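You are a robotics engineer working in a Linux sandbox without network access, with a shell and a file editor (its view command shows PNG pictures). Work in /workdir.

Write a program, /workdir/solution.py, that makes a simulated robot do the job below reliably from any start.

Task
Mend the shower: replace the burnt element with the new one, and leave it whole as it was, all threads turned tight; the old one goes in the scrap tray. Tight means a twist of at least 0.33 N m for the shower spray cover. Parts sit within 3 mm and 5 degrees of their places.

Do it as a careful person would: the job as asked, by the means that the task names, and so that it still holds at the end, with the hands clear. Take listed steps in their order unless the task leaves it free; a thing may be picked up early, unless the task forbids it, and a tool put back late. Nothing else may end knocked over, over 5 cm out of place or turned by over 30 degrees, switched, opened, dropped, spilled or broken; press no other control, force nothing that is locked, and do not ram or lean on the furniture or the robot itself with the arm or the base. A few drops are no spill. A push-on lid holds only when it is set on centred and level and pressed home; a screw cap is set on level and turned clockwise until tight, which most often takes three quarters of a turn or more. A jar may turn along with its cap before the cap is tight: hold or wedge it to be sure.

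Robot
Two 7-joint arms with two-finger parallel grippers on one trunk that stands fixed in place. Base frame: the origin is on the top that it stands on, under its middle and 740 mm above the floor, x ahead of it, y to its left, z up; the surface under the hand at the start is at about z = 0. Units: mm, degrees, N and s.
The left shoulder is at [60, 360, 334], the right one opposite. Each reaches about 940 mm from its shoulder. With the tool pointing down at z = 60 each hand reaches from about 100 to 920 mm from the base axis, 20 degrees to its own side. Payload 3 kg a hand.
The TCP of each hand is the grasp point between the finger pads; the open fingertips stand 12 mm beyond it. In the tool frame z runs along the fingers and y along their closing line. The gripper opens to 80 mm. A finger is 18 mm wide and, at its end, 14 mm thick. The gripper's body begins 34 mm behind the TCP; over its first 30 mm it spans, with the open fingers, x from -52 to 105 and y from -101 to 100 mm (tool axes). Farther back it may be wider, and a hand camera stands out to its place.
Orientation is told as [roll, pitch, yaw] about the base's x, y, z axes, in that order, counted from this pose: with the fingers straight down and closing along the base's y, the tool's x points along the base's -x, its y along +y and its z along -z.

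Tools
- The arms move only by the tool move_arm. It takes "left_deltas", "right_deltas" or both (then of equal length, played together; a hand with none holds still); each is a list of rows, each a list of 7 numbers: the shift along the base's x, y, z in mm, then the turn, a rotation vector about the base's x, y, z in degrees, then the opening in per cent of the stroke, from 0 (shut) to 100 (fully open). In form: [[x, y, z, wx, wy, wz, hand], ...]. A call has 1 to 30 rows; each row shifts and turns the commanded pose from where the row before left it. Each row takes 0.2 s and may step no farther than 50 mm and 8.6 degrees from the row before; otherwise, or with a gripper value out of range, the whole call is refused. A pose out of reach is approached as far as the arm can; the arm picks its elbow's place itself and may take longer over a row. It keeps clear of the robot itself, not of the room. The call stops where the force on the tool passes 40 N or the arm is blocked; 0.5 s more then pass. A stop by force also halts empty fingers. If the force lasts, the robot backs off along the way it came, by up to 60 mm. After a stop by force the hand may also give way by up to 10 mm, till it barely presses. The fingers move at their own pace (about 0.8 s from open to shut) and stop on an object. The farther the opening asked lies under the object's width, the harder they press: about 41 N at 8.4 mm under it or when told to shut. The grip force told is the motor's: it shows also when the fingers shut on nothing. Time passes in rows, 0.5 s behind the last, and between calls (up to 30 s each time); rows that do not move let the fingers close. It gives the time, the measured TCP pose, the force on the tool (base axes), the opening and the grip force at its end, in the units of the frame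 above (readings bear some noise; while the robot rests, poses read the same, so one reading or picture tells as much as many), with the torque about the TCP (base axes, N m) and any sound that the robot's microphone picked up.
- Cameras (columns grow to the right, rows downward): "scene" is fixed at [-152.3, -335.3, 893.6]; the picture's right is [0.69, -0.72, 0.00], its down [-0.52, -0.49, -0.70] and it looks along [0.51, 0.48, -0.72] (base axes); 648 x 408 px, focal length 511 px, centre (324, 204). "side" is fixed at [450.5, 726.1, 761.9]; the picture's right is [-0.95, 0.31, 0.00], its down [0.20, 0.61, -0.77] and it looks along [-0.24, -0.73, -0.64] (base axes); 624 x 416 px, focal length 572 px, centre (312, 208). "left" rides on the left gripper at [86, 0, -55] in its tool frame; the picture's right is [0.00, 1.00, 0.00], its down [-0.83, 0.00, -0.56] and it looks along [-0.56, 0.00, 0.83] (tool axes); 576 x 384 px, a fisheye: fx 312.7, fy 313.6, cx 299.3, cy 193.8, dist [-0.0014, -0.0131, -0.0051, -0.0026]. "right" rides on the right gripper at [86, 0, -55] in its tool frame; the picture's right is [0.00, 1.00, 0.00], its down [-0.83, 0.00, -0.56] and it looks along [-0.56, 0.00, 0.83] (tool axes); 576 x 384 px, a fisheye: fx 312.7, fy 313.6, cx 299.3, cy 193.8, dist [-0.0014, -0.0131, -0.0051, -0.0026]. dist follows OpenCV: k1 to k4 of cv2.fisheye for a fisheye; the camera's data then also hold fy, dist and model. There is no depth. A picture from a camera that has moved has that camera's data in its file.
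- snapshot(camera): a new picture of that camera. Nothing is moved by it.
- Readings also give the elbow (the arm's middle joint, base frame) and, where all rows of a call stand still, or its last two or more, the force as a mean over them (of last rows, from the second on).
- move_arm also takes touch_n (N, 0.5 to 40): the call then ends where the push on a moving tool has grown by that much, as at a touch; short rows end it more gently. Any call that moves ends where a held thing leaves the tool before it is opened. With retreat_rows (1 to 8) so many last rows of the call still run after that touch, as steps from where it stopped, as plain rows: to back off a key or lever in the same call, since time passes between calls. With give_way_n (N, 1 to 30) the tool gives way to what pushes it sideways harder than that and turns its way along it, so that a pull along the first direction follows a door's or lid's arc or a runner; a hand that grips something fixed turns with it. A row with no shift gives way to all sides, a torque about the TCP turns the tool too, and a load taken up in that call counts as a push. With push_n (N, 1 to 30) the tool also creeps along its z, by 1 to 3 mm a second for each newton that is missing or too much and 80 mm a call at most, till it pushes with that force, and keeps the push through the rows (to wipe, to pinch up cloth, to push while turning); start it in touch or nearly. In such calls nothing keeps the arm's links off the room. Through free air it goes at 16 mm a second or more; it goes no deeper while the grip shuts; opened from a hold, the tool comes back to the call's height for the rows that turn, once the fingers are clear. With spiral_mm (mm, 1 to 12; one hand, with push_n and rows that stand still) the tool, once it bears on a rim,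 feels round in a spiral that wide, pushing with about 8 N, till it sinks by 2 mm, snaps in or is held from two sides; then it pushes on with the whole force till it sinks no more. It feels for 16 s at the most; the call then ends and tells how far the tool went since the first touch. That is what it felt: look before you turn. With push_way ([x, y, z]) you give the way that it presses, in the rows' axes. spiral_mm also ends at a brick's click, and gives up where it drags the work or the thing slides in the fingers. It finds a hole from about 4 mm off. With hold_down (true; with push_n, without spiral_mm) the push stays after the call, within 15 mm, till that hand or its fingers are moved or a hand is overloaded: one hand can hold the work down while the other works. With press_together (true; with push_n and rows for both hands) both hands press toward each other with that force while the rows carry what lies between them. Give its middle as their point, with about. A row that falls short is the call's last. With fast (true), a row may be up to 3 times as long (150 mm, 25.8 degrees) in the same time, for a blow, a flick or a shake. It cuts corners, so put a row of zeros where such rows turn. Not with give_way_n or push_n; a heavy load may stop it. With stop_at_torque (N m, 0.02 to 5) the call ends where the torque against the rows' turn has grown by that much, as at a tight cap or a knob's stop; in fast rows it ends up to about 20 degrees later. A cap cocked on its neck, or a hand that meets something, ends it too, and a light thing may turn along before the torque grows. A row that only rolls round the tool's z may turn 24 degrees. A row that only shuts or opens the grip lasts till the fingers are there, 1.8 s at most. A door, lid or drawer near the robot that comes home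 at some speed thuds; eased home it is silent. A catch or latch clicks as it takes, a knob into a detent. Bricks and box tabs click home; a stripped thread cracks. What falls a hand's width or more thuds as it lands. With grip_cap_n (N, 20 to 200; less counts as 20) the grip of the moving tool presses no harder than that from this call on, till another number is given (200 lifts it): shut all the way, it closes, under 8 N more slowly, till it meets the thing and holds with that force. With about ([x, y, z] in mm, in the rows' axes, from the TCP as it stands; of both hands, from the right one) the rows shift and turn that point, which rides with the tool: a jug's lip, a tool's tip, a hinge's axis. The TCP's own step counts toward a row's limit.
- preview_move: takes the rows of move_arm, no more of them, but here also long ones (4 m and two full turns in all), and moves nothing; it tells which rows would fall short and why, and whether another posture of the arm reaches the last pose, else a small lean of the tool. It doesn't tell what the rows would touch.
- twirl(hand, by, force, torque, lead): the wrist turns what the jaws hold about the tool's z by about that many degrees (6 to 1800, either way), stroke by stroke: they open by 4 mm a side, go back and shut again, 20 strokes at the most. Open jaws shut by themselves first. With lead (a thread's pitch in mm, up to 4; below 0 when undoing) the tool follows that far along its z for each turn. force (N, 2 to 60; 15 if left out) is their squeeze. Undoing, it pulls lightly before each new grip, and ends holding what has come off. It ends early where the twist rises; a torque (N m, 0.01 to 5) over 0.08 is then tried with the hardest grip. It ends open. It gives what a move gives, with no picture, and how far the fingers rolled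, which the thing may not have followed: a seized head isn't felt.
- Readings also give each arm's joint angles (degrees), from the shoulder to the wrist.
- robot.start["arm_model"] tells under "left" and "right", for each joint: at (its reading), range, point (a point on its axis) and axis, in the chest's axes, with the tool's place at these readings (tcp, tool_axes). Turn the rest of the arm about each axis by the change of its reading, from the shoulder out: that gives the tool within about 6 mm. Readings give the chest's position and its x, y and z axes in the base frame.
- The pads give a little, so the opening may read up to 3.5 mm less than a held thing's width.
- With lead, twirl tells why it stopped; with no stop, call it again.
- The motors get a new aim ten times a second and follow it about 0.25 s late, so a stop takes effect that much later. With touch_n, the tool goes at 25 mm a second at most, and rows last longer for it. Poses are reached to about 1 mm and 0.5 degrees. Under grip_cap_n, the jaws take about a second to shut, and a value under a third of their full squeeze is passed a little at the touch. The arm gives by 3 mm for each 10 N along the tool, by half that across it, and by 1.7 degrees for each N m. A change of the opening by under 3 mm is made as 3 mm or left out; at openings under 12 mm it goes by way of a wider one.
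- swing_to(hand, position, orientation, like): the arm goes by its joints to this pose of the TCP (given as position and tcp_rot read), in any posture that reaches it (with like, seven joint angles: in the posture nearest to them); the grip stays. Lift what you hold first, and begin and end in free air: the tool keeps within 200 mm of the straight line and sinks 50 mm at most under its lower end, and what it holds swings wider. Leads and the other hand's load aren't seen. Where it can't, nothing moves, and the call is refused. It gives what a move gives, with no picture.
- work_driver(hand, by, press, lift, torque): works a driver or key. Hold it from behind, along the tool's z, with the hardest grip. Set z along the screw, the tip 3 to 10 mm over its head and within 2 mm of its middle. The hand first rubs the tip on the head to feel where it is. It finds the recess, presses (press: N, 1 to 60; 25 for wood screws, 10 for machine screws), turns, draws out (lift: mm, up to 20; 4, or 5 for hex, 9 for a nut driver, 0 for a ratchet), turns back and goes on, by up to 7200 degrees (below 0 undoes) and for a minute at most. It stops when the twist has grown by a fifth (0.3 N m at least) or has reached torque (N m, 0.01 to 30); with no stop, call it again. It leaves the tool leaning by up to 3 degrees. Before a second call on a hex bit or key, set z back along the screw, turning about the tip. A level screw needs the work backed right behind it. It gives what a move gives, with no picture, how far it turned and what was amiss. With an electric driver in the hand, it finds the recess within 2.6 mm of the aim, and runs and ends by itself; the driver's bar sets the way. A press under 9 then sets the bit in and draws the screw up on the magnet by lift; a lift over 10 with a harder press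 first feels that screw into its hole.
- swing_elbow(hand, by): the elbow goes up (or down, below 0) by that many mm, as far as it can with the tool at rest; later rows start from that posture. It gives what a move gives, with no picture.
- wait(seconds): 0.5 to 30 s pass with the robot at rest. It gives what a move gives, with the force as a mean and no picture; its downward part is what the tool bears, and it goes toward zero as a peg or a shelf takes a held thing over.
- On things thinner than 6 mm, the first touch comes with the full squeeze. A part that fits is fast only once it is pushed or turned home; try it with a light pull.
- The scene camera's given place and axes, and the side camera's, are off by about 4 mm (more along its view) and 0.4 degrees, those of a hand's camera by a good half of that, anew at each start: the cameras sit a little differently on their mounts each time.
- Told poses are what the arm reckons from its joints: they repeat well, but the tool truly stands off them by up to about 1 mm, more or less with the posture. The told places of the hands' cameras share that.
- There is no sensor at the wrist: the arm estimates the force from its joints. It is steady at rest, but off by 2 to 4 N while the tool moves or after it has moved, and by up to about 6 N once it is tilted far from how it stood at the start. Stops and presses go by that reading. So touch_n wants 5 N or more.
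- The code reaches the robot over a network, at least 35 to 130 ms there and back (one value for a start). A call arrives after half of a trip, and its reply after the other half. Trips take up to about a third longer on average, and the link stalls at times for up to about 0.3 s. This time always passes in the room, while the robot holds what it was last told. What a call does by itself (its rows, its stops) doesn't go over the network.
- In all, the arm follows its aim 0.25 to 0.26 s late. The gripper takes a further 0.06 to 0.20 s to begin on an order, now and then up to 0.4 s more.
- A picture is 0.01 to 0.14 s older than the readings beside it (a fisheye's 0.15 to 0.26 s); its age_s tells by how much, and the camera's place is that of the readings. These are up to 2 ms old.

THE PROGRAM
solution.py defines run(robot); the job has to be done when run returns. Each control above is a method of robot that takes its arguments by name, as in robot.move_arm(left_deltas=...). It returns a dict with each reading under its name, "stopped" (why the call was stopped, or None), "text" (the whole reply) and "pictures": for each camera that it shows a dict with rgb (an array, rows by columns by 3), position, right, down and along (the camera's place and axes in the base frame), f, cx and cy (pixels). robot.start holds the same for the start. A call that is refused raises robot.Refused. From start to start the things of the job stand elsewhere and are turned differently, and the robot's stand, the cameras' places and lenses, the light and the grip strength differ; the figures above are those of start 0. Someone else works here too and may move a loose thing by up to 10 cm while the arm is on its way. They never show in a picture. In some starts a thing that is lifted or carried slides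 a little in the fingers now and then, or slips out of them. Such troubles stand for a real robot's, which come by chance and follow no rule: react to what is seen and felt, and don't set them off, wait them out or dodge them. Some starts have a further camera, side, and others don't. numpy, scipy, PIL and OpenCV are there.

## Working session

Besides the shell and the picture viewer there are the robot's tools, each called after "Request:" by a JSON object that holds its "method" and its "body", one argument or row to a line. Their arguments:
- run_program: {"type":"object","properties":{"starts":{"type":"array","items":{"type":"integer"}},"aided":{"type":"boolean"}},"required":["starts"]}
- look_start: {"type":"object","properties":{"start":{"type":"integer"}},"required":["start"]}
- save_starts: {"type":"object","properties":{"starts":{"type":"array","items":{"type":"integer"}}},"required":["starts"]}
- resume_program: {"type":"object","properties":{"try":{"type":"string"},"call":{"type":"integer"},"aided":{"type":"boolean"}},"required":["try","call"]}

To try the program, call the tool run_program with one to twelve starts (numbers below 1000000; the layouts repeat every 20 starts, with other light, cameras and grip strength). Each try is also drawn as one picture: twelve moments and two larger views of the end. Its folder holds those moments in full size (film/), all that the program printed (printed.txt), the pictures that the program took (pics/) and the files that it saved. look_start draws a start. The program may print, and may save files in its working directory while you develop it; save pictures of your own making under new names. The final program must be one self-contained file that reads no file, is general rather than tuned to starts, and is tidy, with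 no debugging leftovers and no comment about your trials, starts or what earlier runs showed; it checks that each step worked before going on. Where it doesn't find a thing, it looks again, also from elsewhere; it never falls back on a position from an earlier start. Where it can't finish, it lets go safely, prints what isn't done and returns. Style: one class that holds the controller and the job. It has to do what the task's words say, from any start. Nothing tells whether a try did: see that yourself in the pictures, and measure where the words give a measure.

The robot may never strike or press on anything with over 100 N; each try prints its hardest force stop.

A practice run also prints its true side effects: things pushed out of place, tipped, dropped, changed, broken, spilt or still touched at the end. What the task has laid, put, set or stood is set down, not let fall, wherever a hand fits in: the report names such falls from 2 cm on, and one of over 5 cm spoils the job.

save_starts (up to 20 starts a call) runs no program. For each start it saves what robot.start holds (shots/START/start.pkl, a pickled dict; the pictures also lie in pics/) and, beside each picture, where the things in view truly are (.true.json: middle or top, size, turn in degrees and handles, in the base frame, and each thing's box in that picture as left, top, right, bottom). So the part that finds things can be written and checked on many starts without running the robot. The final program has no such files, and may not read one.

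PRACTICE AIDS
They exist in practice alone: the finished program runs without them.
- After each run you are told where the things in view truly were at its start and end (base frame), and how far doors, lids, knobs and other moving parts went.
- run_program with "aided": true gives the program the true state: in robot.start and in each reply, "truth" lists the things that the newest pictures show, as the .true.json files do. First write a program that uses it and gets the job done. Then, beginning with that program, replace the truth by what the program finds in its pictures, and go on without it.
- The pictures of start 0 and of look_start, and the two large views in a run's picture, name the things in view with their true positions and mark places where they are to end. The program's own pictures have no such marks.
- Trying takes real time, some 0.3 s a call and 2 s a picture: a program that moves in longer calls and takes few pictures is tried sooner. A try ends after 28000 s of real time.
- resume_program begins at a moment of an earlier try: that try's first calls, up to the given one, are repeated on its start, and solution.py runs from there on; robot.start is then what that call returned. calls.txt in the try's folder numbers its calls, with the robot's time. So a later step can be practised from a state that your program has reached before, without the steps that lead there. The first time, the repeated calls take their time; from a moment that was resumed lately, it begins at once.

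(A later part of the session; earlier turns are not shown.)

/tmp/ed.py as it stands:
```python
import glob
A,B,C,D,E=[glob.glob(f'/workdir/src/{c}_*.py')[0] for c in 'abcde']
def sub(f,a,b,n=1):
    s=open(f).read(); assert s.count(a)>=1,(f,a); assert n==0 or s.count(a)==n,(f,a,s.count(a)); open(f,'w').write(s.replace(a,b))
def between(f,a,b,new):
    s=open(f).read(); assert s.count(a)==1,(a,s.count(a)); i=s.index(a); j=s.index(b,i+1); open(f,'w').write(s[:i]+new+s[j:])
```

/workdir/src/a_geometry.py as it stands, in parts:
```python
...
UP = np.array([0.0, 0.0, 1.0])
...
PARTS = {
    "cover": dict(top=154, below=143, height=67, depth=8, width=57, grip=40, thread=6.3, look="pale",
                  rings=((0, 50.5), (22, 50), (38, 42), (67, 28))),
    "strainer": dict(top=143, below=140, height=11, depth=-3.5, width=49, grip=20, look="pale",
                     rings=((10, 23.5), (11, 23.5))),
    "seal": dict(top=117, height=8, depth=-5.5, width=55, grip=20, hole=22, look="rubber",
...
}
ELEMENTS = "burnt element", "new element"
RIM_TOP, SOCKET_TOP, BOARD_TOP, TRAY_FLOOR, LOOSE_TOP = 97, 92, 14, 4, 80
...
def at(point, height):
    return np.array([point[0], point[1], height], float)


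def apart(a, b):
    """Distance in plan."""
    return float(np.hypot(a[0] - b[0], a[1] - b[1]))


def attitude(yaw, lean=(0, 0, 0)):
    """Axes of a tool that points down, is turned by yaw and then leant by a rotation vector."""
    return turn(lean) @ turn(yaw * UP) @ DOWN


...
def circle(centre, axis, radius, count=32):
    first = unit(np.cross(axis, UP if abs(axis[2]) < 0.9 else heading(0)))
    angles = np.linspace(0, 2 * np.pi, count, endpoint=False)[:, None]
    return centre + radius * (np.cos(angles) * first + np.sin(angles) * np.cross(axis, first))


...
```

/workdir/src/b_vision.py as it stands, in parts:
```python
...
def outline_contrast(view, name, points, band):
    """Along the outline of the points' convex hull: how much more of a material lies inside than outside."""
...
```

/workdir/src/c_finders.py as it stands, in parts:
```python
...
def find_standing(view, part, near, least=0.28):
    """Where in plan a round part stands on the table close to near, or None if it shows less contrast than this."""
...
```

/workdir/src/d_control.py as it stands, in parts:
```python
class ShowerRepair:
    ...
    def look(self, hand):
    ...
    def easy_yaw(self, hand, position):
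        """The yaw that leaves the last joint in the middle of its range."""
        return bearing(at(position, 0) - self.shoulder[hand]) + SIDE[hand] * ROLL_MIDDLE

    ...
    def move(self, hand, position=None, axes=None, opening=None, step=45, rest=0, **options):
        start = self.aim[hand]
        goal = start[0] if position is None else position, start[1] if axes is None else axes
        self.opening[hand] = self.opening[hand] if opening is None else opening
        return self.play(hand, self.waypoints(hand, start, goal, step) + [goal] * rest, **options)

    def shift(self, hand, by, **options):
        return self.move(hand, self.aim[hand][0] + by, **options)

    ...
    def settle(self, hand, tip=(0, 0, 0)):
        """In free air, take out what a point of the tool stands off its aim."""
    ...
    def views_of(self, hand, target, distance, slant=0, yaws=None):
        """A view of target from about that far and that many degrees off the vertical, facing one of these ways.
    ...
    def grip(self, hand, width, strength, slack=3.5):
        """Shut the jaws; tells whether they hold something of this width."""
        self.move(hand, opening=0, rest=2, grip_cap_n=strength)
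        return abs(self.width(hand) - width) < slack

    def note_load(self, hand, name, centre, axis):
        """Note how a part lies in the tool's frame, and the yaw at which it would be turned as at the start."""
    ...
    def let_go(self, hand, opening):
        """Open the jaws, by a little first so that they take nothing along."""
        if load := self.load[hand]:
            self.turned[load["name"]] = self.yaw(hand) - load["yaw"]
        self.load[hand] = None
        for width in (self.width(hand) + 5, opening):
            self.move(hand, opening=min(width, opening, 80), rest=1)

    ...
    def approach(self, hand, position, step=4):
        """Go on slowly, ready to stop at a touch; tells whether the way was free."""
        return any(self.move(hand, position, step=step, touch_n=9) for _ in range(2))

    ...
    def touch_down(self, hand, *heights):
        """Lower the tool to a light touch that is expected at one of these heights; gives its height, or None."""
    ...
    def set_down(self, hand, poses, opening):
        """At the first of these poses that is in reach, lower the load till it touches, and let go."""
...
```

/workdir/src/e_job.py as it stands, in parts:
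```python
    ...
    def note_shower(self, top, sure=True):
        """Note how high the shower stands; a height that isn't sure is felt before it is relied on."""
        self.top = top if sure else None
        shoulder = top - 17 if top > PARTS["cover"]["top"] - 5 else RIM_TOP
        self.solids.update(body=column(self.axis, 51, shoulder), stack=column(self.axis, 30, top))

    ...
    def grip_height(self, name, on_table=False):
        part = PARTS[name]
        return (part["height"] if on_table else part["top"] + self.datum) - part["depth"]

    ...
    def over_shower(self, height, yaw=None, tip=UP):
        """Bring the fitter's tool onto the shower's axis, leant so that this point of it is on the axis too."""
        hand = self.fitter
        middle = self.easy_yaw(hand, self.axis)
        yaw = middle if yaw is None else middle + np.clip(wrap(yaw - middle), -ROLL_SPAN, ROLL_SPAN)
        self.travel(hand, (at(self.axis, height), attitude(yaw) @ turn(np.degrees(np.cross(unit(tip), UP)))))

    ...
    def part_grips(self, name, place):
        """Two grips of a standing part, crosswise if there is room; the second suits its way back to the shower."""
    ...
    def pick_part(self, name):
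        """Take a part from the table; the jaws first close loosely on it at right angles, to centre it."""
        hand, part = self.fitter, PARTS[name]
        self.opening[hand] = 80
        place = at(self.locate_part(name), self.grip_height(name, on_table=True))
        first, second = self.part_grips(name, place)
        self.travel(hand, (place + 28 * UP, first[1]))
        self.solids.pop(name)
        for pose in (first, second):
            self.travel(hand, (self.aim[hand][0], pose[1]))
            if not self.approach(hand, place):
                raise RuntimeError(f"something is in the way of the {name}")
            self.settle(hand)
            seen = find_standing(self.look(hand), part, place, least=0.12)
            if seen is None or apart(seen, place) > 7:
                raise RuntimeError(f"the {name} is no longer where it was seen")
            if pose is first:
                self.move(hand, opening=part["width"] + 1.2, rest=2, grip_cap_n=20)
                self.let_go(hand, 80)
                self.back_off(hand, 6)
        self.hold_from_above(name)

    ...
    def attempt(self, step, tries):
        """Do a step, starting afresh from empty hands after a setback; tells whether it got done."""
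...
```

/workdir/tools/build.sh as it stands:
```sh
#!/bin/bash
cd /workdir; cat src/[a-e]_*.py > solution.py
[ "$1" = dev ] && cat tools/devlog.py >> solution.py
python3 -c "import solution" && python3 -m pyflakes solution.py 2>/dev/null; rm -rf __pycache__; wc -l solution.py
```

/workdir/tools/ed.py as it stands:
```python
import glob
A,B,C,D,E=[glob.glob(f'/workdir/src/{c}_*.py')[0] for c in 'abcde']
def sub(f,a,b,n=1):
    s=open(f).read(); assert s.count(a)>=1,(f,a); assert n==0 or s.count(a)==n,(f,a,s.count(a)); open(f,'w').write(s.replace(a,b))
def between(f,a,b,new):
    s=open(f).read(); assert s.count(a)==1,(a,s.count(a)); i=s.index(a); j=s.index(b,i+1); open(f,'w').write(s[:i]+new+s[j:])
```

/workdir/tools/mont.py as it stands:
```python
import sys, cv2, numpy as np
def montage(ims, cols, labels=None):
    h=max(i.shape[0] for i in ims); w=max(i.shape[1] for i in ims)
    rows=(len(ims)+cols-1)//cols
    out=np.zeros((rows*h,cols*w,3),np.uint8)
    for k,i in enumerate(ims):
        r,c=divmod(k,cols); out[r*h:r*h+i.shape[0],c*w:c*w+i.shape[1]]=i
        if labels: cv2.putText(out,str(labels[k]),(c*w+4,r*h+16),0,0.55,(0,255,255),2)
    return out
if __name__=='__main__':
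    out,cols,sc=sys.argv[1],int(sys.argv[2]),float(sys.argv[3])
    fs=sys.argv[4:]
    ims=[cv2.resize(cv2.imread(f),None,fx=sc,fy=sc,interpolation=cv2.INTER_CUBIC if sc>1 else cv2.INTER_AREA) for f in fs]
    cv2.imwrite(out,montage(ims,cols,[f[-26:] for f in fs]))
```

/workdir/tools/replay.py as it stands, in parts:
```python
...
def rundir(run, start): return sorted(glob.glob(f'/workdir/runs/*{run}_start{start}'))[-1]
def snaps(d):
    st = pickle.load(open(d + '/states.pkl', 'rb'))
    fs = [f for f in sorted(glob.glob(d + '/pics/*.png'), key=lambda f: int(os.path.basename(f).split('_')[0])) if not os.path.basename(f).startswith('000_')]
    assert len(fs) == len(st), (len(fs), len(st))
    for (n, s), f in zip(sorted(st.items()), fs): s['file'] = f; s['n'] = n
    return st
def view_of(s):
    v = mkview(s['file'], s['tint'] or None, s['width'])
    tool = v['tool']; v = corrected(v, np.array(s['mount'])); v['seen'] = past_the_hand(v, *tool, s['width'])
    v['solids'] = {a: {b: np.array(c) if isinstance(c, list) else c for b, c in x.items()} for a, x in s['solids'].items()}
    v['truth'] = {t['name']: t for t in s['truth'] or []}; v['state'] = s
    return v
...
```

View /workdir/runs/049_start154/film.png

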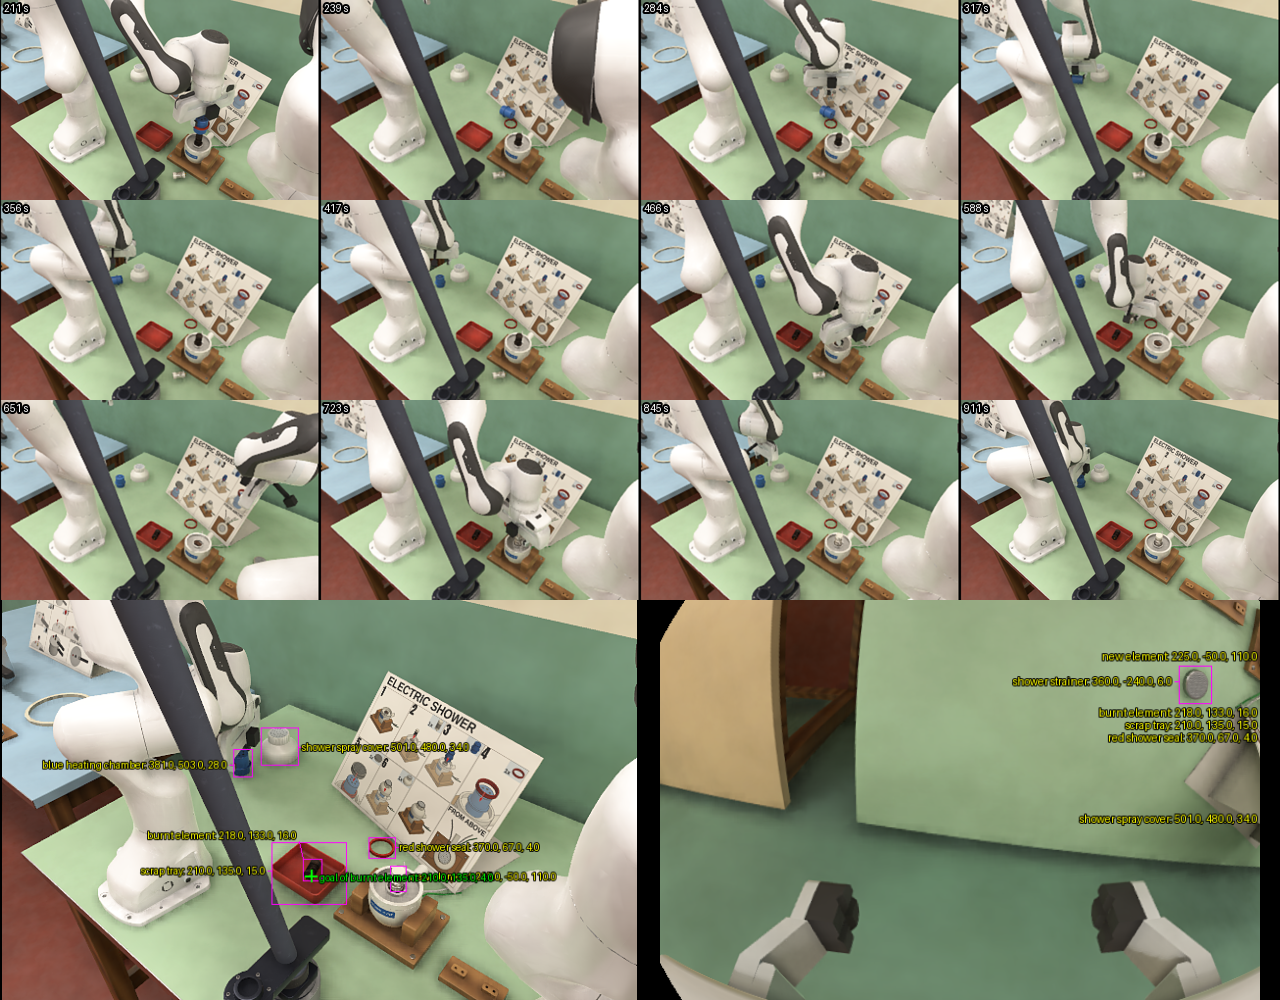

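```bash
cd /workdir; grep -n "put_back" runs/049_start154/log.txt | head -3; awk '/put_back/{f=1} f' runs/049_start154/log.txt | grep -v "^ *#.*move_" | head -50 | cut -c1-190; ls runs/049_start154/pics | tail -30 | head -12
```

```text
739:  put_back(chamber)
802:  put_back(chamber)
865:  put_back(chamber)
  put_back(chamber)
    sits(chamber, False) -> False
    pick_part(chamber)
      locate_part(chamber)
        views_of(left, [380.3 503.0 55.0], 150, slant=20)
          arc(left, ([360.6 529.2 138.0], R(127;-2,-1)), 0) -> <42>
          arc(left, ([360.6 529.2 138.0], R(127;-2,-1)), 0) -> <42>
          #344 snap left
        views_of -> (<view>)
        find_standing(<view>, {top:140,below:133,height:55,depth:8,width:43.50,grip:20,push:36,look:blue,rings:((31, 22), (55, 22))}, [380.3 503.0])
          outline ([383.6 497.7], 0.52)
        find_standing -> [383.6 497.7]
        right_chamber([380.3 503.0])
          views_of(left, [380.3 503.0 27.0], 170, slant=30, yaws=(-80.98))
            arc(left, ([381.6 495.3 131.7], R(-81;-8,-1)), 0) -> <28>
            arc(left, ([381.6 495.3 131.7], R(-81;-8,-1)), 0) -> <28>
            #349 snap left
          views_of -> (<view>)
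          views_of(left, [380.3 503.0 27.0], 170, slant=30, yaws=(39.02))
            arc(left, ([386.4 508.0 131.7], R(39;5,-6)), 0) -> <18>
            arc(left, ([386.4 508.0 131.7], R(39;5,-6)), 0) -> <18>
            #354 snap left
          views_of -> (<view>)
          find_toppled((<view>, <view>), [380.3 503.0]) -> ([380.3 503.1 27.4], [0.00 0.00 -1.00])
        right_chamber -> [380.3 503.1]
      locate_part -> [380.3 503.1]
      part_grips(chamber, [380.3 503.1 47.0])
        arc(left, ([380.3 503.1 75.0], R(22;0,-0)), 0) -> (([386.5 507.4 130.5], R(39;5,-6)), ([384.9 506.3 116.6], R(35;4,-5)), ([383.4 505.2 102.8], R(31;3,-3)), ([381.8 504.1 88.9], R(27;
      part_grips -> (([380.3 503.1 47.0], R(22;0,-0)), ([380.3 503.1 47.0], R(-68;0,-0)))
      arc(left, ([380.3 503.1 75.0], R(22;0,-0)), 0) -> (([386.5 507.4 130.5], R(39;5,-6)), ([384.9 506.3 116.6], R(35;4,-5)), ([383.4 505.2 102.8], R(31;3,-3)), ([381.8 504.1 88.9], R(27;1,
      arc(left, ([380.3 503.1 75.0], R(22;0,-0)), 0) -> (([380.1 503.3 75.4], R(22;-0,-0)), ([380.3 503.1 75.0], R(22;0,-0)))
      approach(left, [380.3 503.1 47.0])
      approach -> True
      #360 snap left
      find_standing(<view>, {top:140,below:133,height:55,depth:8,width:43.50,grip:20,push:36,look:blue,rings:((31, 22), (55, 22))}, [380.3 503.1 47.0], least=0.12)
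        outline ([367.6 497.9], 0.29)
      find_standing -> [367.6 497.9]
      !! RuntimeError: the chamber is no longer where it was seen
    !! RuntimeError: the chamber is no longer where it was seen
  withdraw()
    arc(left, ([430.1 590.3 394.2], R(-10;0,-0)), 0) -> <11>
    arc(left, ([430.1 590.3 394.2], R(-10;0,-0)), 0) -> <11>
  put_back(chamber)
    sits(chamber, False) -> False
    pick_part(chamber)
      locate_part(chamber)
        views_of(left, [380.3 503.1 55.0], 150, slant=20)
          arc(left, ([412.5 497.3 138.0], R(-10;0,2)), 0) -> <9>
          arc(left, ([412.5 497.3 138.0], R(-10;0,2)), 0) -> <9>
          #372 snap left
583_left.json
583_left.png
593_left.json
593_left.png
605_left.json
605_left.png
609_left.json
609_left.png
614_left.json
614_left.png
620_left.json
620_left.png
```

```bash
cd /workdir; cat tools/t_top.py; cat tools/show.py | head -30; grep -n "take_off(chamber\|reach_round(chamber\|lift_off(chamber" -A3 runs/044_start154/log.txt | head -24 | cut -c1-170
```

```text
exec(open('/workdir/tools/replay.py').read())
import time
d = rundir(sys.argv[1], sys.argv[2]); st = snaps(d); near = np.array(eval(sys.argv[3]), float)
_r = refine
def refine(cost, *a, **k):
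    r = _r(cost, *a, **k); print('   ', r.round(1), round(cost(r))); return r
vs = [view_of(st[int(n)]) for n in sys.argv[4:]]
t = time.time(); print(find_toppled(vs, near), time.time() - t)
for v in vs:
    v = unhid(v, 'chamber'); g = loose_things([v], 'rubber', 27.5, 5.6, hole=22)
    refine = _r; print('seal guesses', g, [find_standing(v, PARTS['seal'], p) for p in g])
# show.py run start cols scale n1 n2 ... [c]
exec(open('/workdir/tools/replay.py').read())
run, start, cols, sc = sys.argv[1], sys.argv[2], int(sys.argv[3]), float(sys.argv[4])
st = snaps(rundir(run, start)); cl = 'c' in sys.argv[5:]
ims, labs = [], []
for n in [int(a) for a in sys.argv[5:] if a != 'c']:
    v = view_of(st[n])
    for im in [bgr(v)] + ([classes(unhid(v))] if cl else []):
        ims.append(cv2.resize(im, None, fx=sc, fy=sc, interpolation=cv2.INTER_AREA if sc < 1 else cv2.INTER_CUBIC)); labs.append(f'{n} {st[n]["stack"][1:3]}')
cv2.imwrite('/workdir/v/show.png', montage(ims, cols, labs))
308:    take_off(chamber)
309:      reach_round(chamber)
310-        over_shower(158.20, None)
311-          arc(left, ([224.9 -50.3 158.2], R(-113;0,-0)), 0) -> <9>
312-          #139 move_ l n8  t200 [224.5,-50.4,179.8] [0.2,0.2,-113.1] F[0.2,0.5,-0.3] w69.7 g0.1 J[50,-3,18,148,1,35,-46] 
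--
320:      lift_off(chamber)
321-        hold_from_above(chamber)
322-          grip(left, 43.50, 20)
323-            #145 move_ l n3 grip_cap_n=20 t207 [225.4,-50.3,132.1] [0.0,0.3,-113.1] F[-0.23,-0.08,-0.22] w43.5 g19.4 J[50,4,18,148,-4,28,-42] 
--
350:    take_off(chamber)
351-      locate_part(chamber)
352-        views_of(left, [337.5 25.9 55.0], 150, slant=20)
353-          arc(left, ([369.7 20.0 138.0], R(-10;0,2)), 0) -> <21>
--
392:    take_off(chamber)
393-      locate_part(chamber)
394-        views_of(left, [399.0 113.1 55.0], 150, slant=20)
395-          arc(left, ([431.2 107.3 138.0], R(-10;0,2)), 0) -> <18>
--
417:    take_off(chamber)
418-      locate_part(chamber)
419-        views_of(left, [399.6 113.5 55.0], 150, slant=20)
```

```bash
cd /workdir; sed -n 310,326p runs/044_start154/log.txt | cut -c1-150; cat > /tmp/t1.py <<'EOF'
exec(open('/workdir/tools/replay.py').read())
st = snaps(rundir('049', '154'))
bare = dict(PARTS['chamber'], rings=((0, 22), (21, 27), (24, 27), (55, 22)))
for n in st:
    if n in (344, 360) or n > 360 and st[n]['stack'][1] in ('pick_part',):
        v = view_of(st[n]); print(n, st[n]['stack'][:3], [find_standing(v, p, np.array([380.3, 503.1]) + o, least=0.12).round(1) for p in (PARTS['chamber'], bare) for o in (0, 4)])
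EOF
python3 /tmp/t1.py; python3 tools/show.py 049 154 3 0.8 344 360 349
```

```text
        over_shower(158.20, None)
          arc(left, ([224.9 -50.3 158.2], R(-113;0,-0)), 0) -> <9>
          #139 move_ l n8  t200 [224.5,-50.4,179.8] [0.2,0.2,-113.1] F[0.2,0.5,-0.3] w69.7 g0.1 J[50,-3,18,148,1,35,-46] 
          #140 move_ l n1  t201 [224.7,-50.3,157.8] [0.0,0.4,-113.1] F[0.2,0.3,0.9] w69.7 g0.0 J[50,0,18,148,-1,32,-44] 
        approach(left, [224.9 -50.3 132.2])
          #141 move_ l n7 touch_n=9 t203 [224.4,-50.6,132.1] [0.0,0.4,-113.1] F[0.2,-0.3,1.5] w69.7 g0.1 J[50,4,18,148,-4,28,-42] 
        approach -> True
        #142 move_ l n1  t203 [225.3,-49.8,132.2] [0.0,0.4,-113.1] F[0.1,-0.2,1.2] w69.7 g0.0 J[50,4,18,148,-4,28,-42] 
        #143 move_ l n1  t204 [224.5,-50.7,132.2] [0.0,0.4,-113.1] F[0.2,-0.1,0.7] w69.7 g0.0 J[50,4,18,148,-4,28,-42] 
        #144 move_ l n1  t205 [224.5,-50.6,132.1] [0.0,0.4,-113.1] F[0.2,-0.1,0.6] w69.7 g0.1 J[50,4,18,148,-4,28,-42] 
      lift_off(chamber)
        hold_from_above(chamber)
          grip(left, 43.50, 20)
            #145 move_ l n3 grip_cap_n=20 t207 [225.4,-50.3,132.1] [0.0,0.3,-113.1] F[-0.23,-0.08,-0.22] w43.5 g19.4 J[50,4,18,148,-4,28,-42] 
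          grip -> True
        #146 move_ l n11  t210 [224.4,-50.2,195.5] [0.0,0.3,-113.1] F[-1.4,1.4,-1.8] w43.5 g19.2 J[50,-5,18,147,2,38,-47] {'heard': 'pop'}
      park(chamber)
344 ['look', 'views_of', 'locate_part'] [array([383.5, 497.7]), array([380.4, 502.2]), array([379.9, 502.8]), array([379.8, 502.9])]
360 ['look', 'pick_part', 'put_back'] [array([367.6, 497.9]), array([378.6, 502.9]), array([380.2, 503.2]), array([380.3, 503.3])]
390 ['look', 'pick_part', 'put_back'] [array([367.4, 497.6]), array([377.9, 500.8]), array([380.2, 503.3]), array([380.1, 503.2])]
417 ['look', 'pick_part', 'put_back'] [array([367.7, 498. ]), array([380.9, 503.5]), array([380.4, 503.4]), array([380.4, 503.3])]
444 ['look', 'pick_part', 'put_back'] [array([367.4, 497.8]), array([377.8, 500.7]), array([379.9, 503.4]), array([380. , 503.4])]
474 ['look', 'pick_part', 'put_back'] [array([378.5, 502.7]), array([378.9, 501.9]), array([380.5, 503.4]), array([380.5, 503.3])]
484 ['look', 'pick_part', 'put_back'] [array([374.3, 515.7]), array([374.3, 515.7]), array([380. , 502.8]), array([379.9, 502.8])]
```

View /workdir/v/show.png

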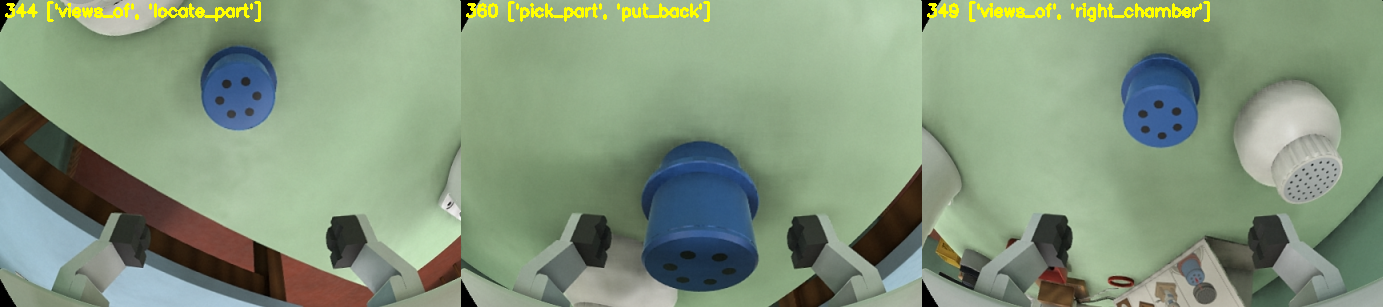

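```bash
cd /workdir; cat > /tmp/t1.py <<'EOF'
exec(open('/workdir/tools/replay.py').read())
import glob
bare = dict(PARTS['chamber'], rings=((0, 22), (21, 27), (24, 27), (55, 22)))
for d in sorted(glob.glob('/workdir/runs/04[34]_start*')):
    st = snaps(d); log = open(d + '/log.txt').read()
    out = []
    for m in re.finditer(r'#(\d+) snap \w+\n(?:.*views_of.*\n)?\s*find_standing\(<view>, \{top:140.*?\}, \[([-\d. ]+)\](, least)?.*\n\s*outline \(\[([-\d. ]+)\], ([-\d.]+)', log):
        v = view_of(st[int(m[1])]); near = np.array(m[2].split(), float)[:2]; old = np.array(m[4].split(), float)
        rings = np.concatenate([circle(h * UP, UP, r) for h, r in bare['rings']])
        p = find_standing(v, bare, near, least=0.05)
        c = outline_contrast(v, 'blue', rings + at(p, 0), 1.5) if p is not None else (0, 1)
        out.append(f'{"J" if m[3] else "V"} old {apart(old, near):.1f}/{m[5]} new {apart(p, near) if p is not None else -1:.1f}/{c[0] / max(c[1], .4):.2f}')
    print(d[-8:], ' | '.join(out[:4]))
EOF
sed -i '2s/.*/import glob, re/' /tmp/t1.py; python3 /tmp/t1.py
```

```text
start140 V old 0.6/0.75 new 10.8/0.32 | V old 1.1/0.65 new 1.4/0.43 | J old 1.3/0.76 new 1.4/0.43 | J old 1.1/0.74 new 0.9/0.39
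start141 V old 0.3/0.77 new 9.9/0.31 | V old 0.5/0.65 new 0.8/0.43 | J old 1.2/0.51 new 2.1/0.29 | J old 1.3/0.75 new 0.6/0.41
start142 V old 0.7/0.76 new 10.3/0.28 | V old 0.9/0.63 new 1.1/0.43 | J old 0.4/0.58 new 0.2/0.33 | J old 0.7/0.66 new 1.0/0.34
start143 V old 1.0/0.69 new 1.7/0.42 | V old 1.5/0.62 new 1.8/0.43 | J old 1.5/0.76 new 1.1/0.40 | J old 1.4/0.62 new 1.5/0.32
start144 V old 0.8/0.73 new 1.5/0.44 | V old 0.2/0.75 new 11.0/0.32 | J old 0.1/0.67 new 0.6/0.35 | J old 0.4/0.73 new 0.3/0.40
start145 V old 1.7/0.75 new 2.2/0.44 | V old 0.0/0.75 new 10.3/0.31 | J old 0.3/0.48 new 0.0/0.25 | J old 0.8/0.74 new 0.4/0.41
start146 V old 0.6/0.72 new 10.0/0.30 | V old 1.0/0.57 new 1.1/0.40 | J old 1.2/0.69 new 0.8/0.36 | J old 1.0/0.55 new 0.1/0.31
start147 V old 1.7/0.71 new 2.2/0.43 | V old 1.3/0.61 new 10.5/0.40 | J old 0.9/0.59 new 1.4/0.32 | J old 1.7/0.75 new 1.3/0.39
start148 V old 1.0/0.70 new 10.0/0.31 | V old 1.7/0.59 new 9.9/0.40 | J old 1.6/0.69 new 1.7/0.36 | J old 1.4/0.70 new 1.4/0.39
start149 V old 0.7/0.71 new 11.1/0.29 | V old 1.0/0.59 new 1.4/0.41 | J old 1.1/0.62 new 1.4/0.33 | J old 0.4/0.53 new 0.2/0.32
start150 V old 1.3/0.66 new 1.1/0.42 | V old 0.9/0.67 new 0.9/0.43 | J old 1.4/0.54 new 0.9/0.29 | J old 1.5/0.43 new 1.3/0.25
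start151 V old 0.1/0.74 new 10.1/0.38 | V old 1.0/0.63 new 10.2/0.40 | J old 1.4/0.42 new 1.8/0.24 | J old 1.5/0.71 new 1.9/0.40
start152 V old 0.8/0.78 new 10.6/0.32 | V old 1.6/0.61 new 1.7/0.43 | J old 2.0/0.67 new 1.8/0.38 | J old 0.8/0.80 new 1.0/0.46
start153 V old 2.1/0.75 new 2.4/0.45 | V old 2.3/0.60 new 9.0/0.43 | J old 1.1/0.59 new 1.8/0.30 | J old 1.7/0.67 new 2.2/0.35
start154 V old 17.0/0.00 new -1.0/0.00 | V old 6.6/0.32 new 7.3/0.21 | V old 0.7/0.33 new 4.1/0.22 | V old 0.4/0.33 new 3.5/0.22
start155 V old 1.2/0.86 new 1.4/0.44 | V old 0.2/0.88 new 7.2/0.30 | J old 0.5/0.65 new 0.4/0.35 | J old 0.5/0.79 new 0.6/0.42
start156 V old 5.2/0.68 new 11.2/0.31 | V old 0.3/0.74 new 11.4/0.30 | J old 0.4/0.53 new 0.8/0.31 | J old 0.3/0.75 new 0.5/0.41
start157 V old 0.8/0.86 new 1.1/0.42 | V old 0.6/0.75 new 8.4/0.31 | J old 0.1/0.63 new 0.9/0.36 | J old 0.2/0.73 new 0.5/0.39
start158 V old 0.6/0.70 new 10.9/0.30 | V old 0.5/0.62 new 11.0/0.38 | J old 1.2/0.72 new 0.8/0.40 | J old 1.3/0.67 new 1.0/0.36
start159 V old 0.9/0.79 new 1.5/0.45 | V old 1.0/0.67 new 9.4/0.45 | J old 1.3/0.51 new 1.6/0.26 | J old 1.8/0.80 new 1.2/0.43
start172 V old 1.3/0.75 new 1.8/0.44 | V old 1.4/0.62 new 10.5/0.44 | J old 1.6/0.66 new 0.3/0.38 | J old 0.6/0.71 new 0.2/0.40
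start173 V old 0.6/0.73 new 10.3/0.30 | V old 1.5/0.60 new 10.4/0.40 | J old 1.8/0.49 new 2.1/0.26 | J old 1.1/0.72 new 0.9/0.39
start174 V old 0.6/0.75 new 8.0/0.30
start177 V old 1.2/0.74 new 1.7/0.43 | V old 1.3/0.58 new 1.5/0.41 | J old 0.9/0.69 new 1.4/0.36 | J old 1.1/0.64 new 0.7/0.35
```

```bash
cd /workdir; cat > /tmp/e.py <<'EOF'
exec(open('/workdir/tools/ed.py').read())
sub(A, '''ELEMENTS = "burnt element", "new element"''', '''BARE_CHAMBER = dict(look="blue", rings=((0, 22), (21, 27), (24, 27), (55, 22)))
ELEMENTS = "burnt element", "new element"''')
sub(E, '''        first, second = self.part_grips(name, place)
''', '''        first, second = self.part_grips(name, place)
        outline = BARE_CHAMBER if name == "chamber" and "seal" in self.places else part
''')
sub(E, "find_standing(self.look(hand), part, place, least=0.12)", "find_standing(self.look(hand), outline, place, least=0.12)")
EOF
python3 /tmp/e.py
cat > exp/seal.py <<'EOF'
def body(job):
    h = job.fitter
    job.note_shower(140)
    job.move(h, opening=80, rest=1)
    job.approach(h, at(job.axis, job.grip_height('seal')))
    job.settle(h); job.look(h)
    for o in (57, 54, 51):
        job.move(h, opening=o, rest=2, grip_cap_n=20); job.look(h)
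    job.move(h, opening=80, rest=1)
    job.grip(h, 55, 20); job.look(h)
    job.note_load(h, 'seal', 9.5 * UP, UP)
    job.shift(h, 45 * UP, step=5); job.look(h)
    job.set_down(h, [(at((330, 230), job.grip_height('seal', True)), attitude(job.easy_yaw(h, (330, 230))))], 80)
    job.look(h)
    print('parked', job.robot.n)
    print(job.attempt(job.fit_seal, 1), job.robot.n)
    job.look(h)
EOF
python3 tools/resume.py 044 154 144 exp/seal.py
```

```text
1794 solution.py
left 0.19999999999998863 ['left', 'right', 'trunk', 'body', 'stack', 'leaflet', 'plate', 'cheeks', 'pipe', 'wires', 'left wire', 'right wires', 'tray', 'rest', 'studs', 'new element', 'cover', 'strainer']
```

Request:
{"method": "resume_program", "body": {
  "try": "044_start154",
  "call": 144,
  "aided": true
}}

```text
start 154: the program ran to its end; ended at 225 s after 20 calls; force stops 0; side effects: none; picture: runs/050_start154/film.png
truly, at the start (base frame, mm): new element middle [128.0, -46.0, 12.0], turned 136.0 degrees; shower spray cover middle [225.0, -50.0, 121.0], turned -90.0 degrees; scrap top [210.0, 135.0, 4.0], turned -90.0 degrees; electric shower leaflet middle [507.0, 57.0, 133.0], turned -108.0 degrees
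truly, at the end (base frame, mm): red shower seal middle [221.0, -48.0, 135.0], turned -94.0 degrees; shower strainer middle [360.0, -240.0, 6.0], turned -85.0 degrees; new element middle [128.0, -46.0, 12.0], turned 136.0 degrees; blue heating chamber middle [225.0, -50.0, 113.0], turned -91.0 degrees; shower spray cover middle [501.0, 480.0, 34.0], turned -92.0 degrees; scrap top [210.0, 135.0, 4.0], turned -90.0 degrees; scrap tray middle [210.0, 135.0, 15.0], turned -90.0 degrees; electric shower leaflet middle [507.0, 57.0, 133.0], turned -108.0 degrees
FAILED RuntimeError: the seal slipped out of the left hand call 20
t 224.6 calls 20
```

```bash
cd /workdir; grep -v "^ *T \|arc(" runs/050_start154/log.txt | cut -c1-170 | head -50; grep -o "seal [^;]*" runs/050_start154/log.txt | head -12; python3 tools/show.py 050 154 3 0.8 $(grep -o "#[0-9]* snap" runs/050_start154/log.txt | tr -dc '0-9\n')
```

```text
#1 move_ l n2  t206 [224.7,-50.2,132.2] [0.0,0.4,-113.1] F[-0.23,0.0,-0.03] w79.7 g0.0 J[50,4,18,148,-4,28,-42] 
approach(left, [224.9 -50.3 122.7])
  #2 move_ l n3 touch_n=9 t207 [225.5,-49.9,122.5] [0.0,0.4,-113.1] F[-1.0,0.5,0.7] w79.7 g0.0 J[50,6,17,148,-5,26,-42] 
approach -> True
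#3 move_ l n1  t208 [225.5,-49.8,122.5] [0.0,0.4,-113.1] F[-1.0,0.5,0.7] w79.7 g0.0 J[50,6,18,148,-5,26,-42] 
#4 move_ l n1  t209 [224.6,-50.4,122.4] [0.0,0.4,-113.1] F[-0.8,1.2,0.2] w79.7 g0.1 J[50,6,18,148,-5,26,-41] 
#5 move_ l n1  t210 [224.6,-50.4,122.4] [0.0,0.4,-113.1] F[-0.8,1.2,0.16] w79.7 g0.0 J[50,6,18,148,-5,26,-41] 
#6 snap left
#7 move_ l n3 grip_cap_n=20 t212 [224.6,-50.4,122.3] [0.0,0.4,-113.1] F[-0.8,1.2,0.18] w57.0 g0.1 J[50,6,18,148,-5,26,-41] 
#8 move_ l n1  t213 [224.6,-50.4,122.3] [0.0,0.4,-113.1] F[-0.79,1.21,0.17] w57.0 g0.1 J[50,6,18,148,-5,26,-41] 
#9 snap left
#10 move_ l n3 grip_cap_n=20 t215 [224.6,-50.4,122.4] [0.0,0.4,-113.1] F[-0.69,1.38,0.1] w53.7 g36.5 J[50,6,18,148,-5,26,-41] {'stopped': 'stopped in row 3 (left hand): t
#11 move_ l n1  t215 [224.6,-50.4,122.4] [0.0,0.4,-113.1] F[-0.81,1.5,0.04] w53.7 g36.1 J[50,6,18,148,-5,26,-41] 
#12 snap left
#13 move_ l n3 grip_cap_n=20 t217 [224.7,-50.4,122.4] [0.0,0.4,-113.1] F[-0.79,1.49,0.04] w54.0 g16.7 J[50,6,18,148,-5,26,-41] 
#14 move_ l n1  t218 [224.7,-50.4,122.4] [0.0,0.4,-113.1] F[-0.78,1.48,0.03] w54.0 g16.5 J[50,6,18,148,-5,26,-41] 
#15 snap left
#16 move_ l n2  t219 [224.7,-50.4,122.3] [0.0,0.4,-113.1] F[-0.76,1.45,-0.04] w79.9 g0.1 J[50,6,18,148,-5,26,-41] 
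grip(left, 55, 20)
  #17 move_ l n3 grip_cap_n=20 t221 [224.7,-50.4,122.2] [0.0,0.4,-113.1] F[-0.75,1.44,-0.07] w54.0 g18.9 J[50,6,18,148,-5,26,-41] 
grip -> True
#18 move_ l n1  t222 [224.7,-50.4,122.2] [0.0,0.4,-113.1] F[-0.77,1.44,-0.05] w54.0 g19.0 J[50,6,18,148,-5,26,-41] 
#19 snap left
#20 move_ l n9  t225 [224.9,-50.5,165.5] [0.2,0.2,-113.1] F[0.2,-0.2,-0.7] w34.8 g0.1 J[50,-1,19,148,0,33,-45] {'stopped': 'stopped in row 9 (left hand): the held thing l
   held red shower seal [221.0, -48.0, 135.0] t34
Traceback (most recent call last):
  File "solution.py", line 1831, in run
    try: body(job)
         ~~~~^^^^^
  File "solution.py", line 1809, in body
    job.shift(h, 45 * UP, step=5); job.look(h)
    ~~~~~~~~~^^^^^^^^^^^^^^^^^^^^
  File "solution.py", line 780, in shift
    return self.move(hand, self.aim[hand][0] + by, **options)
           ~~~~~~~~~^^^^^^^^^^^^^^^^^^^^^^^^^^^^^^^^^^^^^^^^^
  File "solution.py", line 777, in move
    return self.play(hand, self.waypoints(hand, start, goal, step) + [goal] * rest, **options)
           ~~~~~~~~~^^^^^^^^^^^^^^^^^^^^^^^^^^^^^^^^^^^^^^^^^^^^^^^^^^^^^^^^^^^^^^^^^^^^^^^^^^
  File "solution.py", line 768, in play
    self.check_loads()
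    ~~~~~~~~~~~~~~~~^^
  File "solution.py", line 906, in check_loads
    raise RuntimeError(f"the {load['name']} slipped out of the {hand} hand")
RuntimeError: the seal slipped out of the left hand

seal [225,-50,113] y-90 t0
seal [225,-50,113] y-90 t0
seal [224,-50,113] y-90 t0
seal [224,-50,113] y-90 t0
seal [224,-50,113] y-90 t0
seal [221.0, -48.0, 135.0] t34
seal slipped out of the left hand
```

View /workdir/v/show.png

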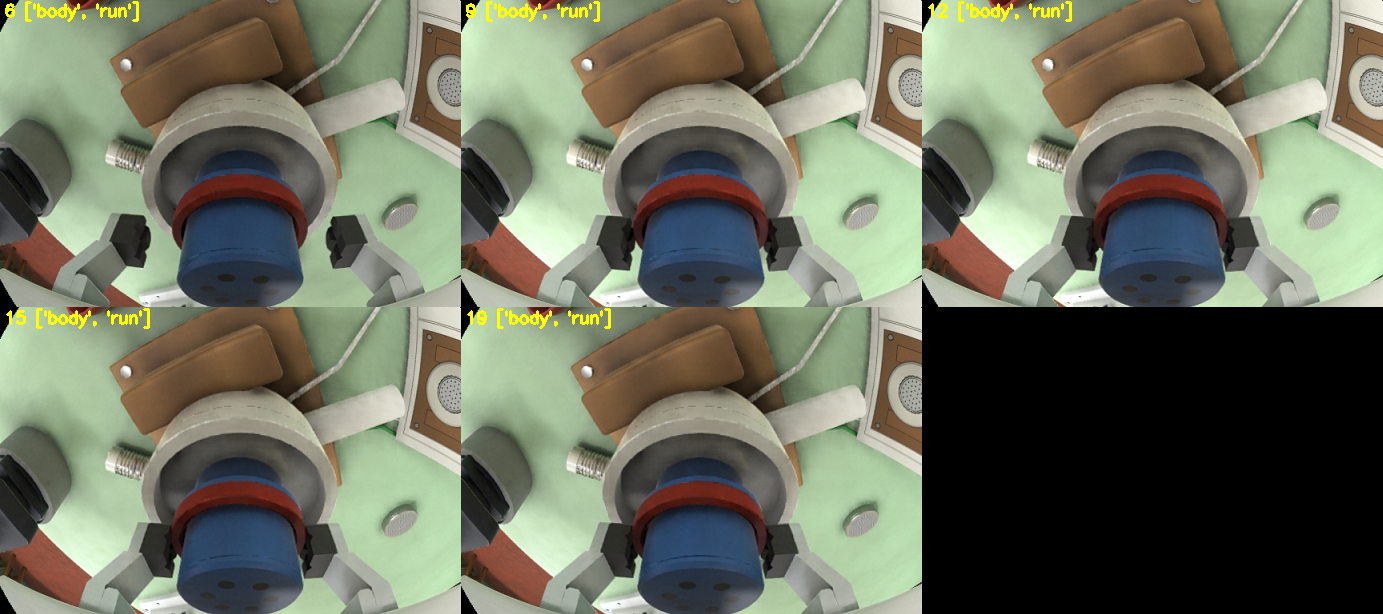

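```bash
cd /workdir; cat > exp/seal.py <<'EOF'
def body(job):
    h = job.fitter
    job.note_shower(140)
    for i in range(3):
        job.move(h, opening=80, rest=1)
        job.approach(h, at(job.axis, job.grip_height('seal')))
        job.settle(h)
        job.grip(h, 55, 20)
        job.note_load(h, 'seal', 9.5 * UP, UP)
        try:
            job.shift(h, 45 * UP, step=5); job.look(h)
            break
        except RuntimeError as e:
            print(e, job.robot.n); job.look(h)
            job.note_shower(140)
            job.move(h, at(job.axis, 168), opening=48, rest=2); job.settle(h)
            print('seal top', job.touch_down(h, 129.2)); job.look(h)
    job.set_down(h, [(at((330, 230), job.grip_height('seal', True)), attitude(job.easy_yaw(h, (330, 230))))], 80)
    job.look(h)
    print('parked', job.robot.n)
    print(job.attempt(job.fit_seal, 1), job.robot.n)
    job.look(h)
EOF
python3 tools/resume.py 044 154 144 exp/seal.py
```

```text
1794 solution.py
left 0.19999999999998863 ['left', 'right', 'trunk', 'body', 'stack', 'leaflet', 'plate', 'cheeks', 'pipe', 'wires', 'left wire', 'right wires', 'tray', 'rest', 'studs', 'new element', 'cover', 'strainer']
```

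Request:
{"method": "resume_program", "body": {
  "try": "044_start154",
  "call": 144,
  "aided": true
}}

```text
start 154: the program ran to its end; ended at 283 s after 64 calls; force stops 0; side effects: none; picture: runs/051_start154/film.png
truly, at the start (base frame, mm): new element middle [128.0, -46.0, 12.0], turned 136.0 degrees; shower spray cover middle [225.0, -50.0, 121.0], turned -90.0 degrees; scrap top [210.0, 135.0, 4.0], turned -90.0 degrees; electric shower leaflet middle [507.0, 57.0, 133.0], turned -108.0 degrees
truly, at the end (base frame, mm): red shower seal middle [229.0, -40.0, 133.0], turned -54.0 degrees; shower strainer middle [360.0, -240.0, 6.0], turned -85.0 degrees; new element middle [128.0, -46.0, 12.0], turned 136.0 degrees; blue heating chamber middle [224.0, -50.0, 113.0], turned -86.0 degrees; shower spray cover middle [501.0, 480.0, 34.0], turned -92.0 degrees; scrap top [210.0, 135.0, 4.0], turned -90.0 degrees; scrap tray middle [210.0, 135.0, 15.0], turned -90.0 degrees; electric shower leaflet middle [507.0, 57.0, 133.0], turned -108.0 degrees
the seal slipped out of the left hand 6
seal top 129.0
the seal slipped out of the left hand 24
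seal top 129.0
the seal slipped out of the left hand 39
seal top None
FAILED TypeError: 'NoneType' object is not subscriptable call 64
t 283.0 calls 64
```

```bash
cd /workdir; grep -v "arc(" runs/051_start154/log.txt | grep -v "^ *T " | cut -c1-260 | sed -n 1,14p; grep -n "stopped\|held" runs/051_start154/log.txt | cut -c1-330; python3 tools/show.py 051 154 3 0.8 $(grep -o "#[0-9]* snap" runs/051_start154/log.txt | tr -dc '0-9\n')
```

```text
#1 move_ l n2  t206 [224.7,-50.2,132.2] [0.0,0.4,-113.1] F[-0.23,0.0,-0.03] w79.7 g0.0 J[50,4,18,148,-4,28,-42] 
approach(left, [224.9 -50.3 122.7])
  #2 move_ l n3 touch_n=9 t207 [225.5,-49.9,122.5] [0.0,0.4,-113.1] F[-1.0,0.5,0.7] w79.7 g0.0 J[50,6,17,148,-5,26,-42] 
approach -> True
#3 move_ l n1  t208 [225.5,-49.8,122.5] [0.0,0.4,-113.1] F[-1.0,0.5,0.7] w79.7 g0.0 J[50,6,18,148,-5,26,-42] 
#4 move_ l n1  t209 [224.6,-50.4,122.4] [0.0,0.4,-113.1] F[-0.8,1.2,0.2] w79.7 g0.1 J[50,6,18,148,-5,26,-41] 
grip(left, 55, 20)
  #5 move_ l n3 grip_cap_n=20 t211 [224.6,-50.4,122.3] [0.0,0.4,-113.1] F[-0.84,1.34,0.32] w54.0 g18.8 J[50,6,18,148,-5,26,-41] 
grip -> True
#6 move_ l n9  t213 [224.2,-49.8,161.0] [0.1,0.3,-113.1] F[-0.1,0.1,-2.9] w38.1 g0.2 J[50,0,19,148,0,32,-45] {'stopped': 'stopped in row 8 (left hand): the held thing left the tool; the commanded pose is now the measured one','stopped in row 8 (left hand)': 't
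   held red shower seal [224.0, -49.0, 134.0] t19
#7 move_ l n1  t214 [224.3,-50.1,161.0] [0.1,0.2,-113.1] F[-0.46,0.33,-2.01] w18.1 g0.0 J[50,0,19,148,0,32,-45] 
#8 snap left
#9 move_ l n3  t215 [225.2,-50.9,167.9] [0.1,0.2,-113.1] F[-1.04,0.67,-2.07] w48.1 g0.0 J[50,-1,19,148,0,33,-45] 
10:#6 move_ l n9  t213 [224.2,-49.8,161.0] [0.1,0.3,-113.1] F[-0.1,0.1,-2.9] w38.1 g0.2 J[50,0,19,148,0,32,-45] {'stopped': 'stopped in row 8 (left hand): the held thing left the tool; the commanded pose is now the measured one','stopped in row 8 (left hand)': 'the held thing left the tool; the commanded pose is now the measured
11:   held red shower seal [224.0, -49.0, 134.0] t19
41:#24 move_ l n9  t235 [225.2,-50.6,167.8] [0.1,0.2,-113.0] F[-0.8,0.9,-0.9] w35.9 g0.0 J[49,-1,19,148,0,33,-45] {'stopped': 'stopped in row 9 (left hand): the held thing left the tool; the commanded pose is now the measured one','stopped in row 9 (left hand)': 'the held thing left the tool; the commanded pose is now the measur
42:   held red shower seal [225.0, -50.0, 113.0] t0
69:#39 move_ l n9  t254 [224.4,-49.9,166.7] [0.2,0.1,-113.1] F[1.1,0.2,-1.1] w36.2 g0.0 J[49,-1,20,148,0,33,-45] {'stopped': 'stopped in row 9 (left hand): the held thing left the tool; the commanded pose is now the measured one','stopped in row 9 (left hand)': 'the held thing left the tool; the commanded pose is now the measure
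70:   held red shower seal [229.0, -41.0, 135.0] t51
77:    #43 move_ l n12 touch_n=9 t258 [225.8,-51.7,154.2] [0.7,0.1,-113.2] F[2.0,-0.9,0.1] w48.6 g1.0 J[48,1,20,148,-2,30,-44] {'stopped': "stopped in row 8 (left hand): the force on the tool changed by as much as was asked; the commanded pose now lies on the row's line,as far along as the tool got",'stopped in row 8 (left hand)
```

View /workdir/v/show.png

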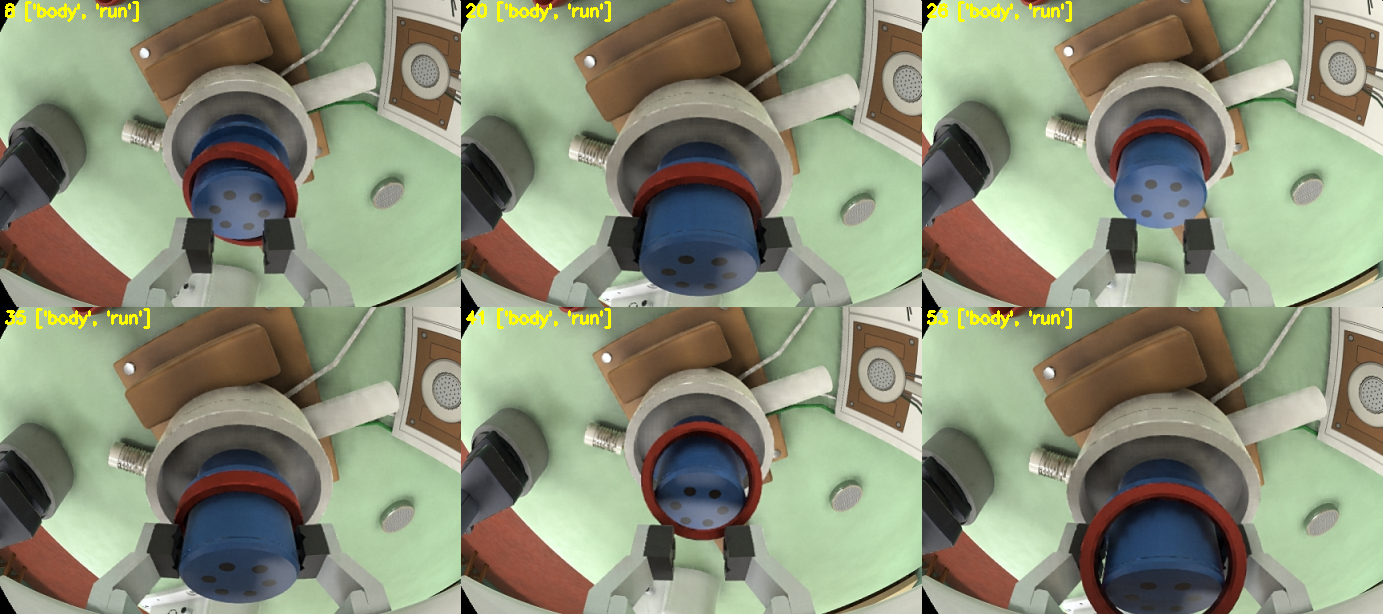

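```bash
cd /workdir; cat > exp/seal.py <<'EOF'
def body(job):
    h = job.fitter
    job.note_shower(140)
    job.move(h, opening=80, rest=1)
    job.approach(h, at(job.axis, job.grip_height('seal')))
    job.settle(h)
    job.move(h, opening=52, rest=2, grip_cap_n=20)
    job.note_load(h, 'seal', 9.5 * UP, UP)
    job.shift(h, 45 * UP, step=5); job.look(h)
    P = at((330, 230), job.grip_height('seal', True))
    job.set_down(h, [(P, attitude(job.easy_yaw(h, P)))], 80)
    job.look(h)
    print('parked', job.robot.n)
    job.solids.pop('seal')
    for o in (54.8, 54.2, 53.5):
        job.approach(h, P); job.settle(h)
        job.move(h, opening=o, rest=2); job.look(h)
        job.shift(h, 12 * UP, step=4); job.shift(h, [30, 0, 0]); job.shift(h, [-30, 0, 0]); job.look(h)
        job.approach(h, P); job.move(h, opening=70, rest=2)
    job.move(h, opening=54.2, rest=2)
    job.note_load(h, 'seal', 9.5 * UP, UP)
    job.over_shower(140 + 13.5 + 6); job.settle(h); job.look(h)
    print('over', job.robot.n)
    for z in (151, 147, 140, 124):
        job.approach(h, at(job.axis, z), step=2); job.look(h)
    job.let_go(h, 70); job.look(h)
EOF
python3 tools/resume.py 044 154 144 exp/seal.py
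```

```text
1794 solution.py
left 0.19999999999998863 ['left', 'right', 'trunk', 'body', 'stack', 'leaflet', 'plate', 'cheeks', 'pipe', 'wires', 'left wire', 'right wires', 'tray', 'rest', 'studs', 'new element', 'cover', 'strainer']
```

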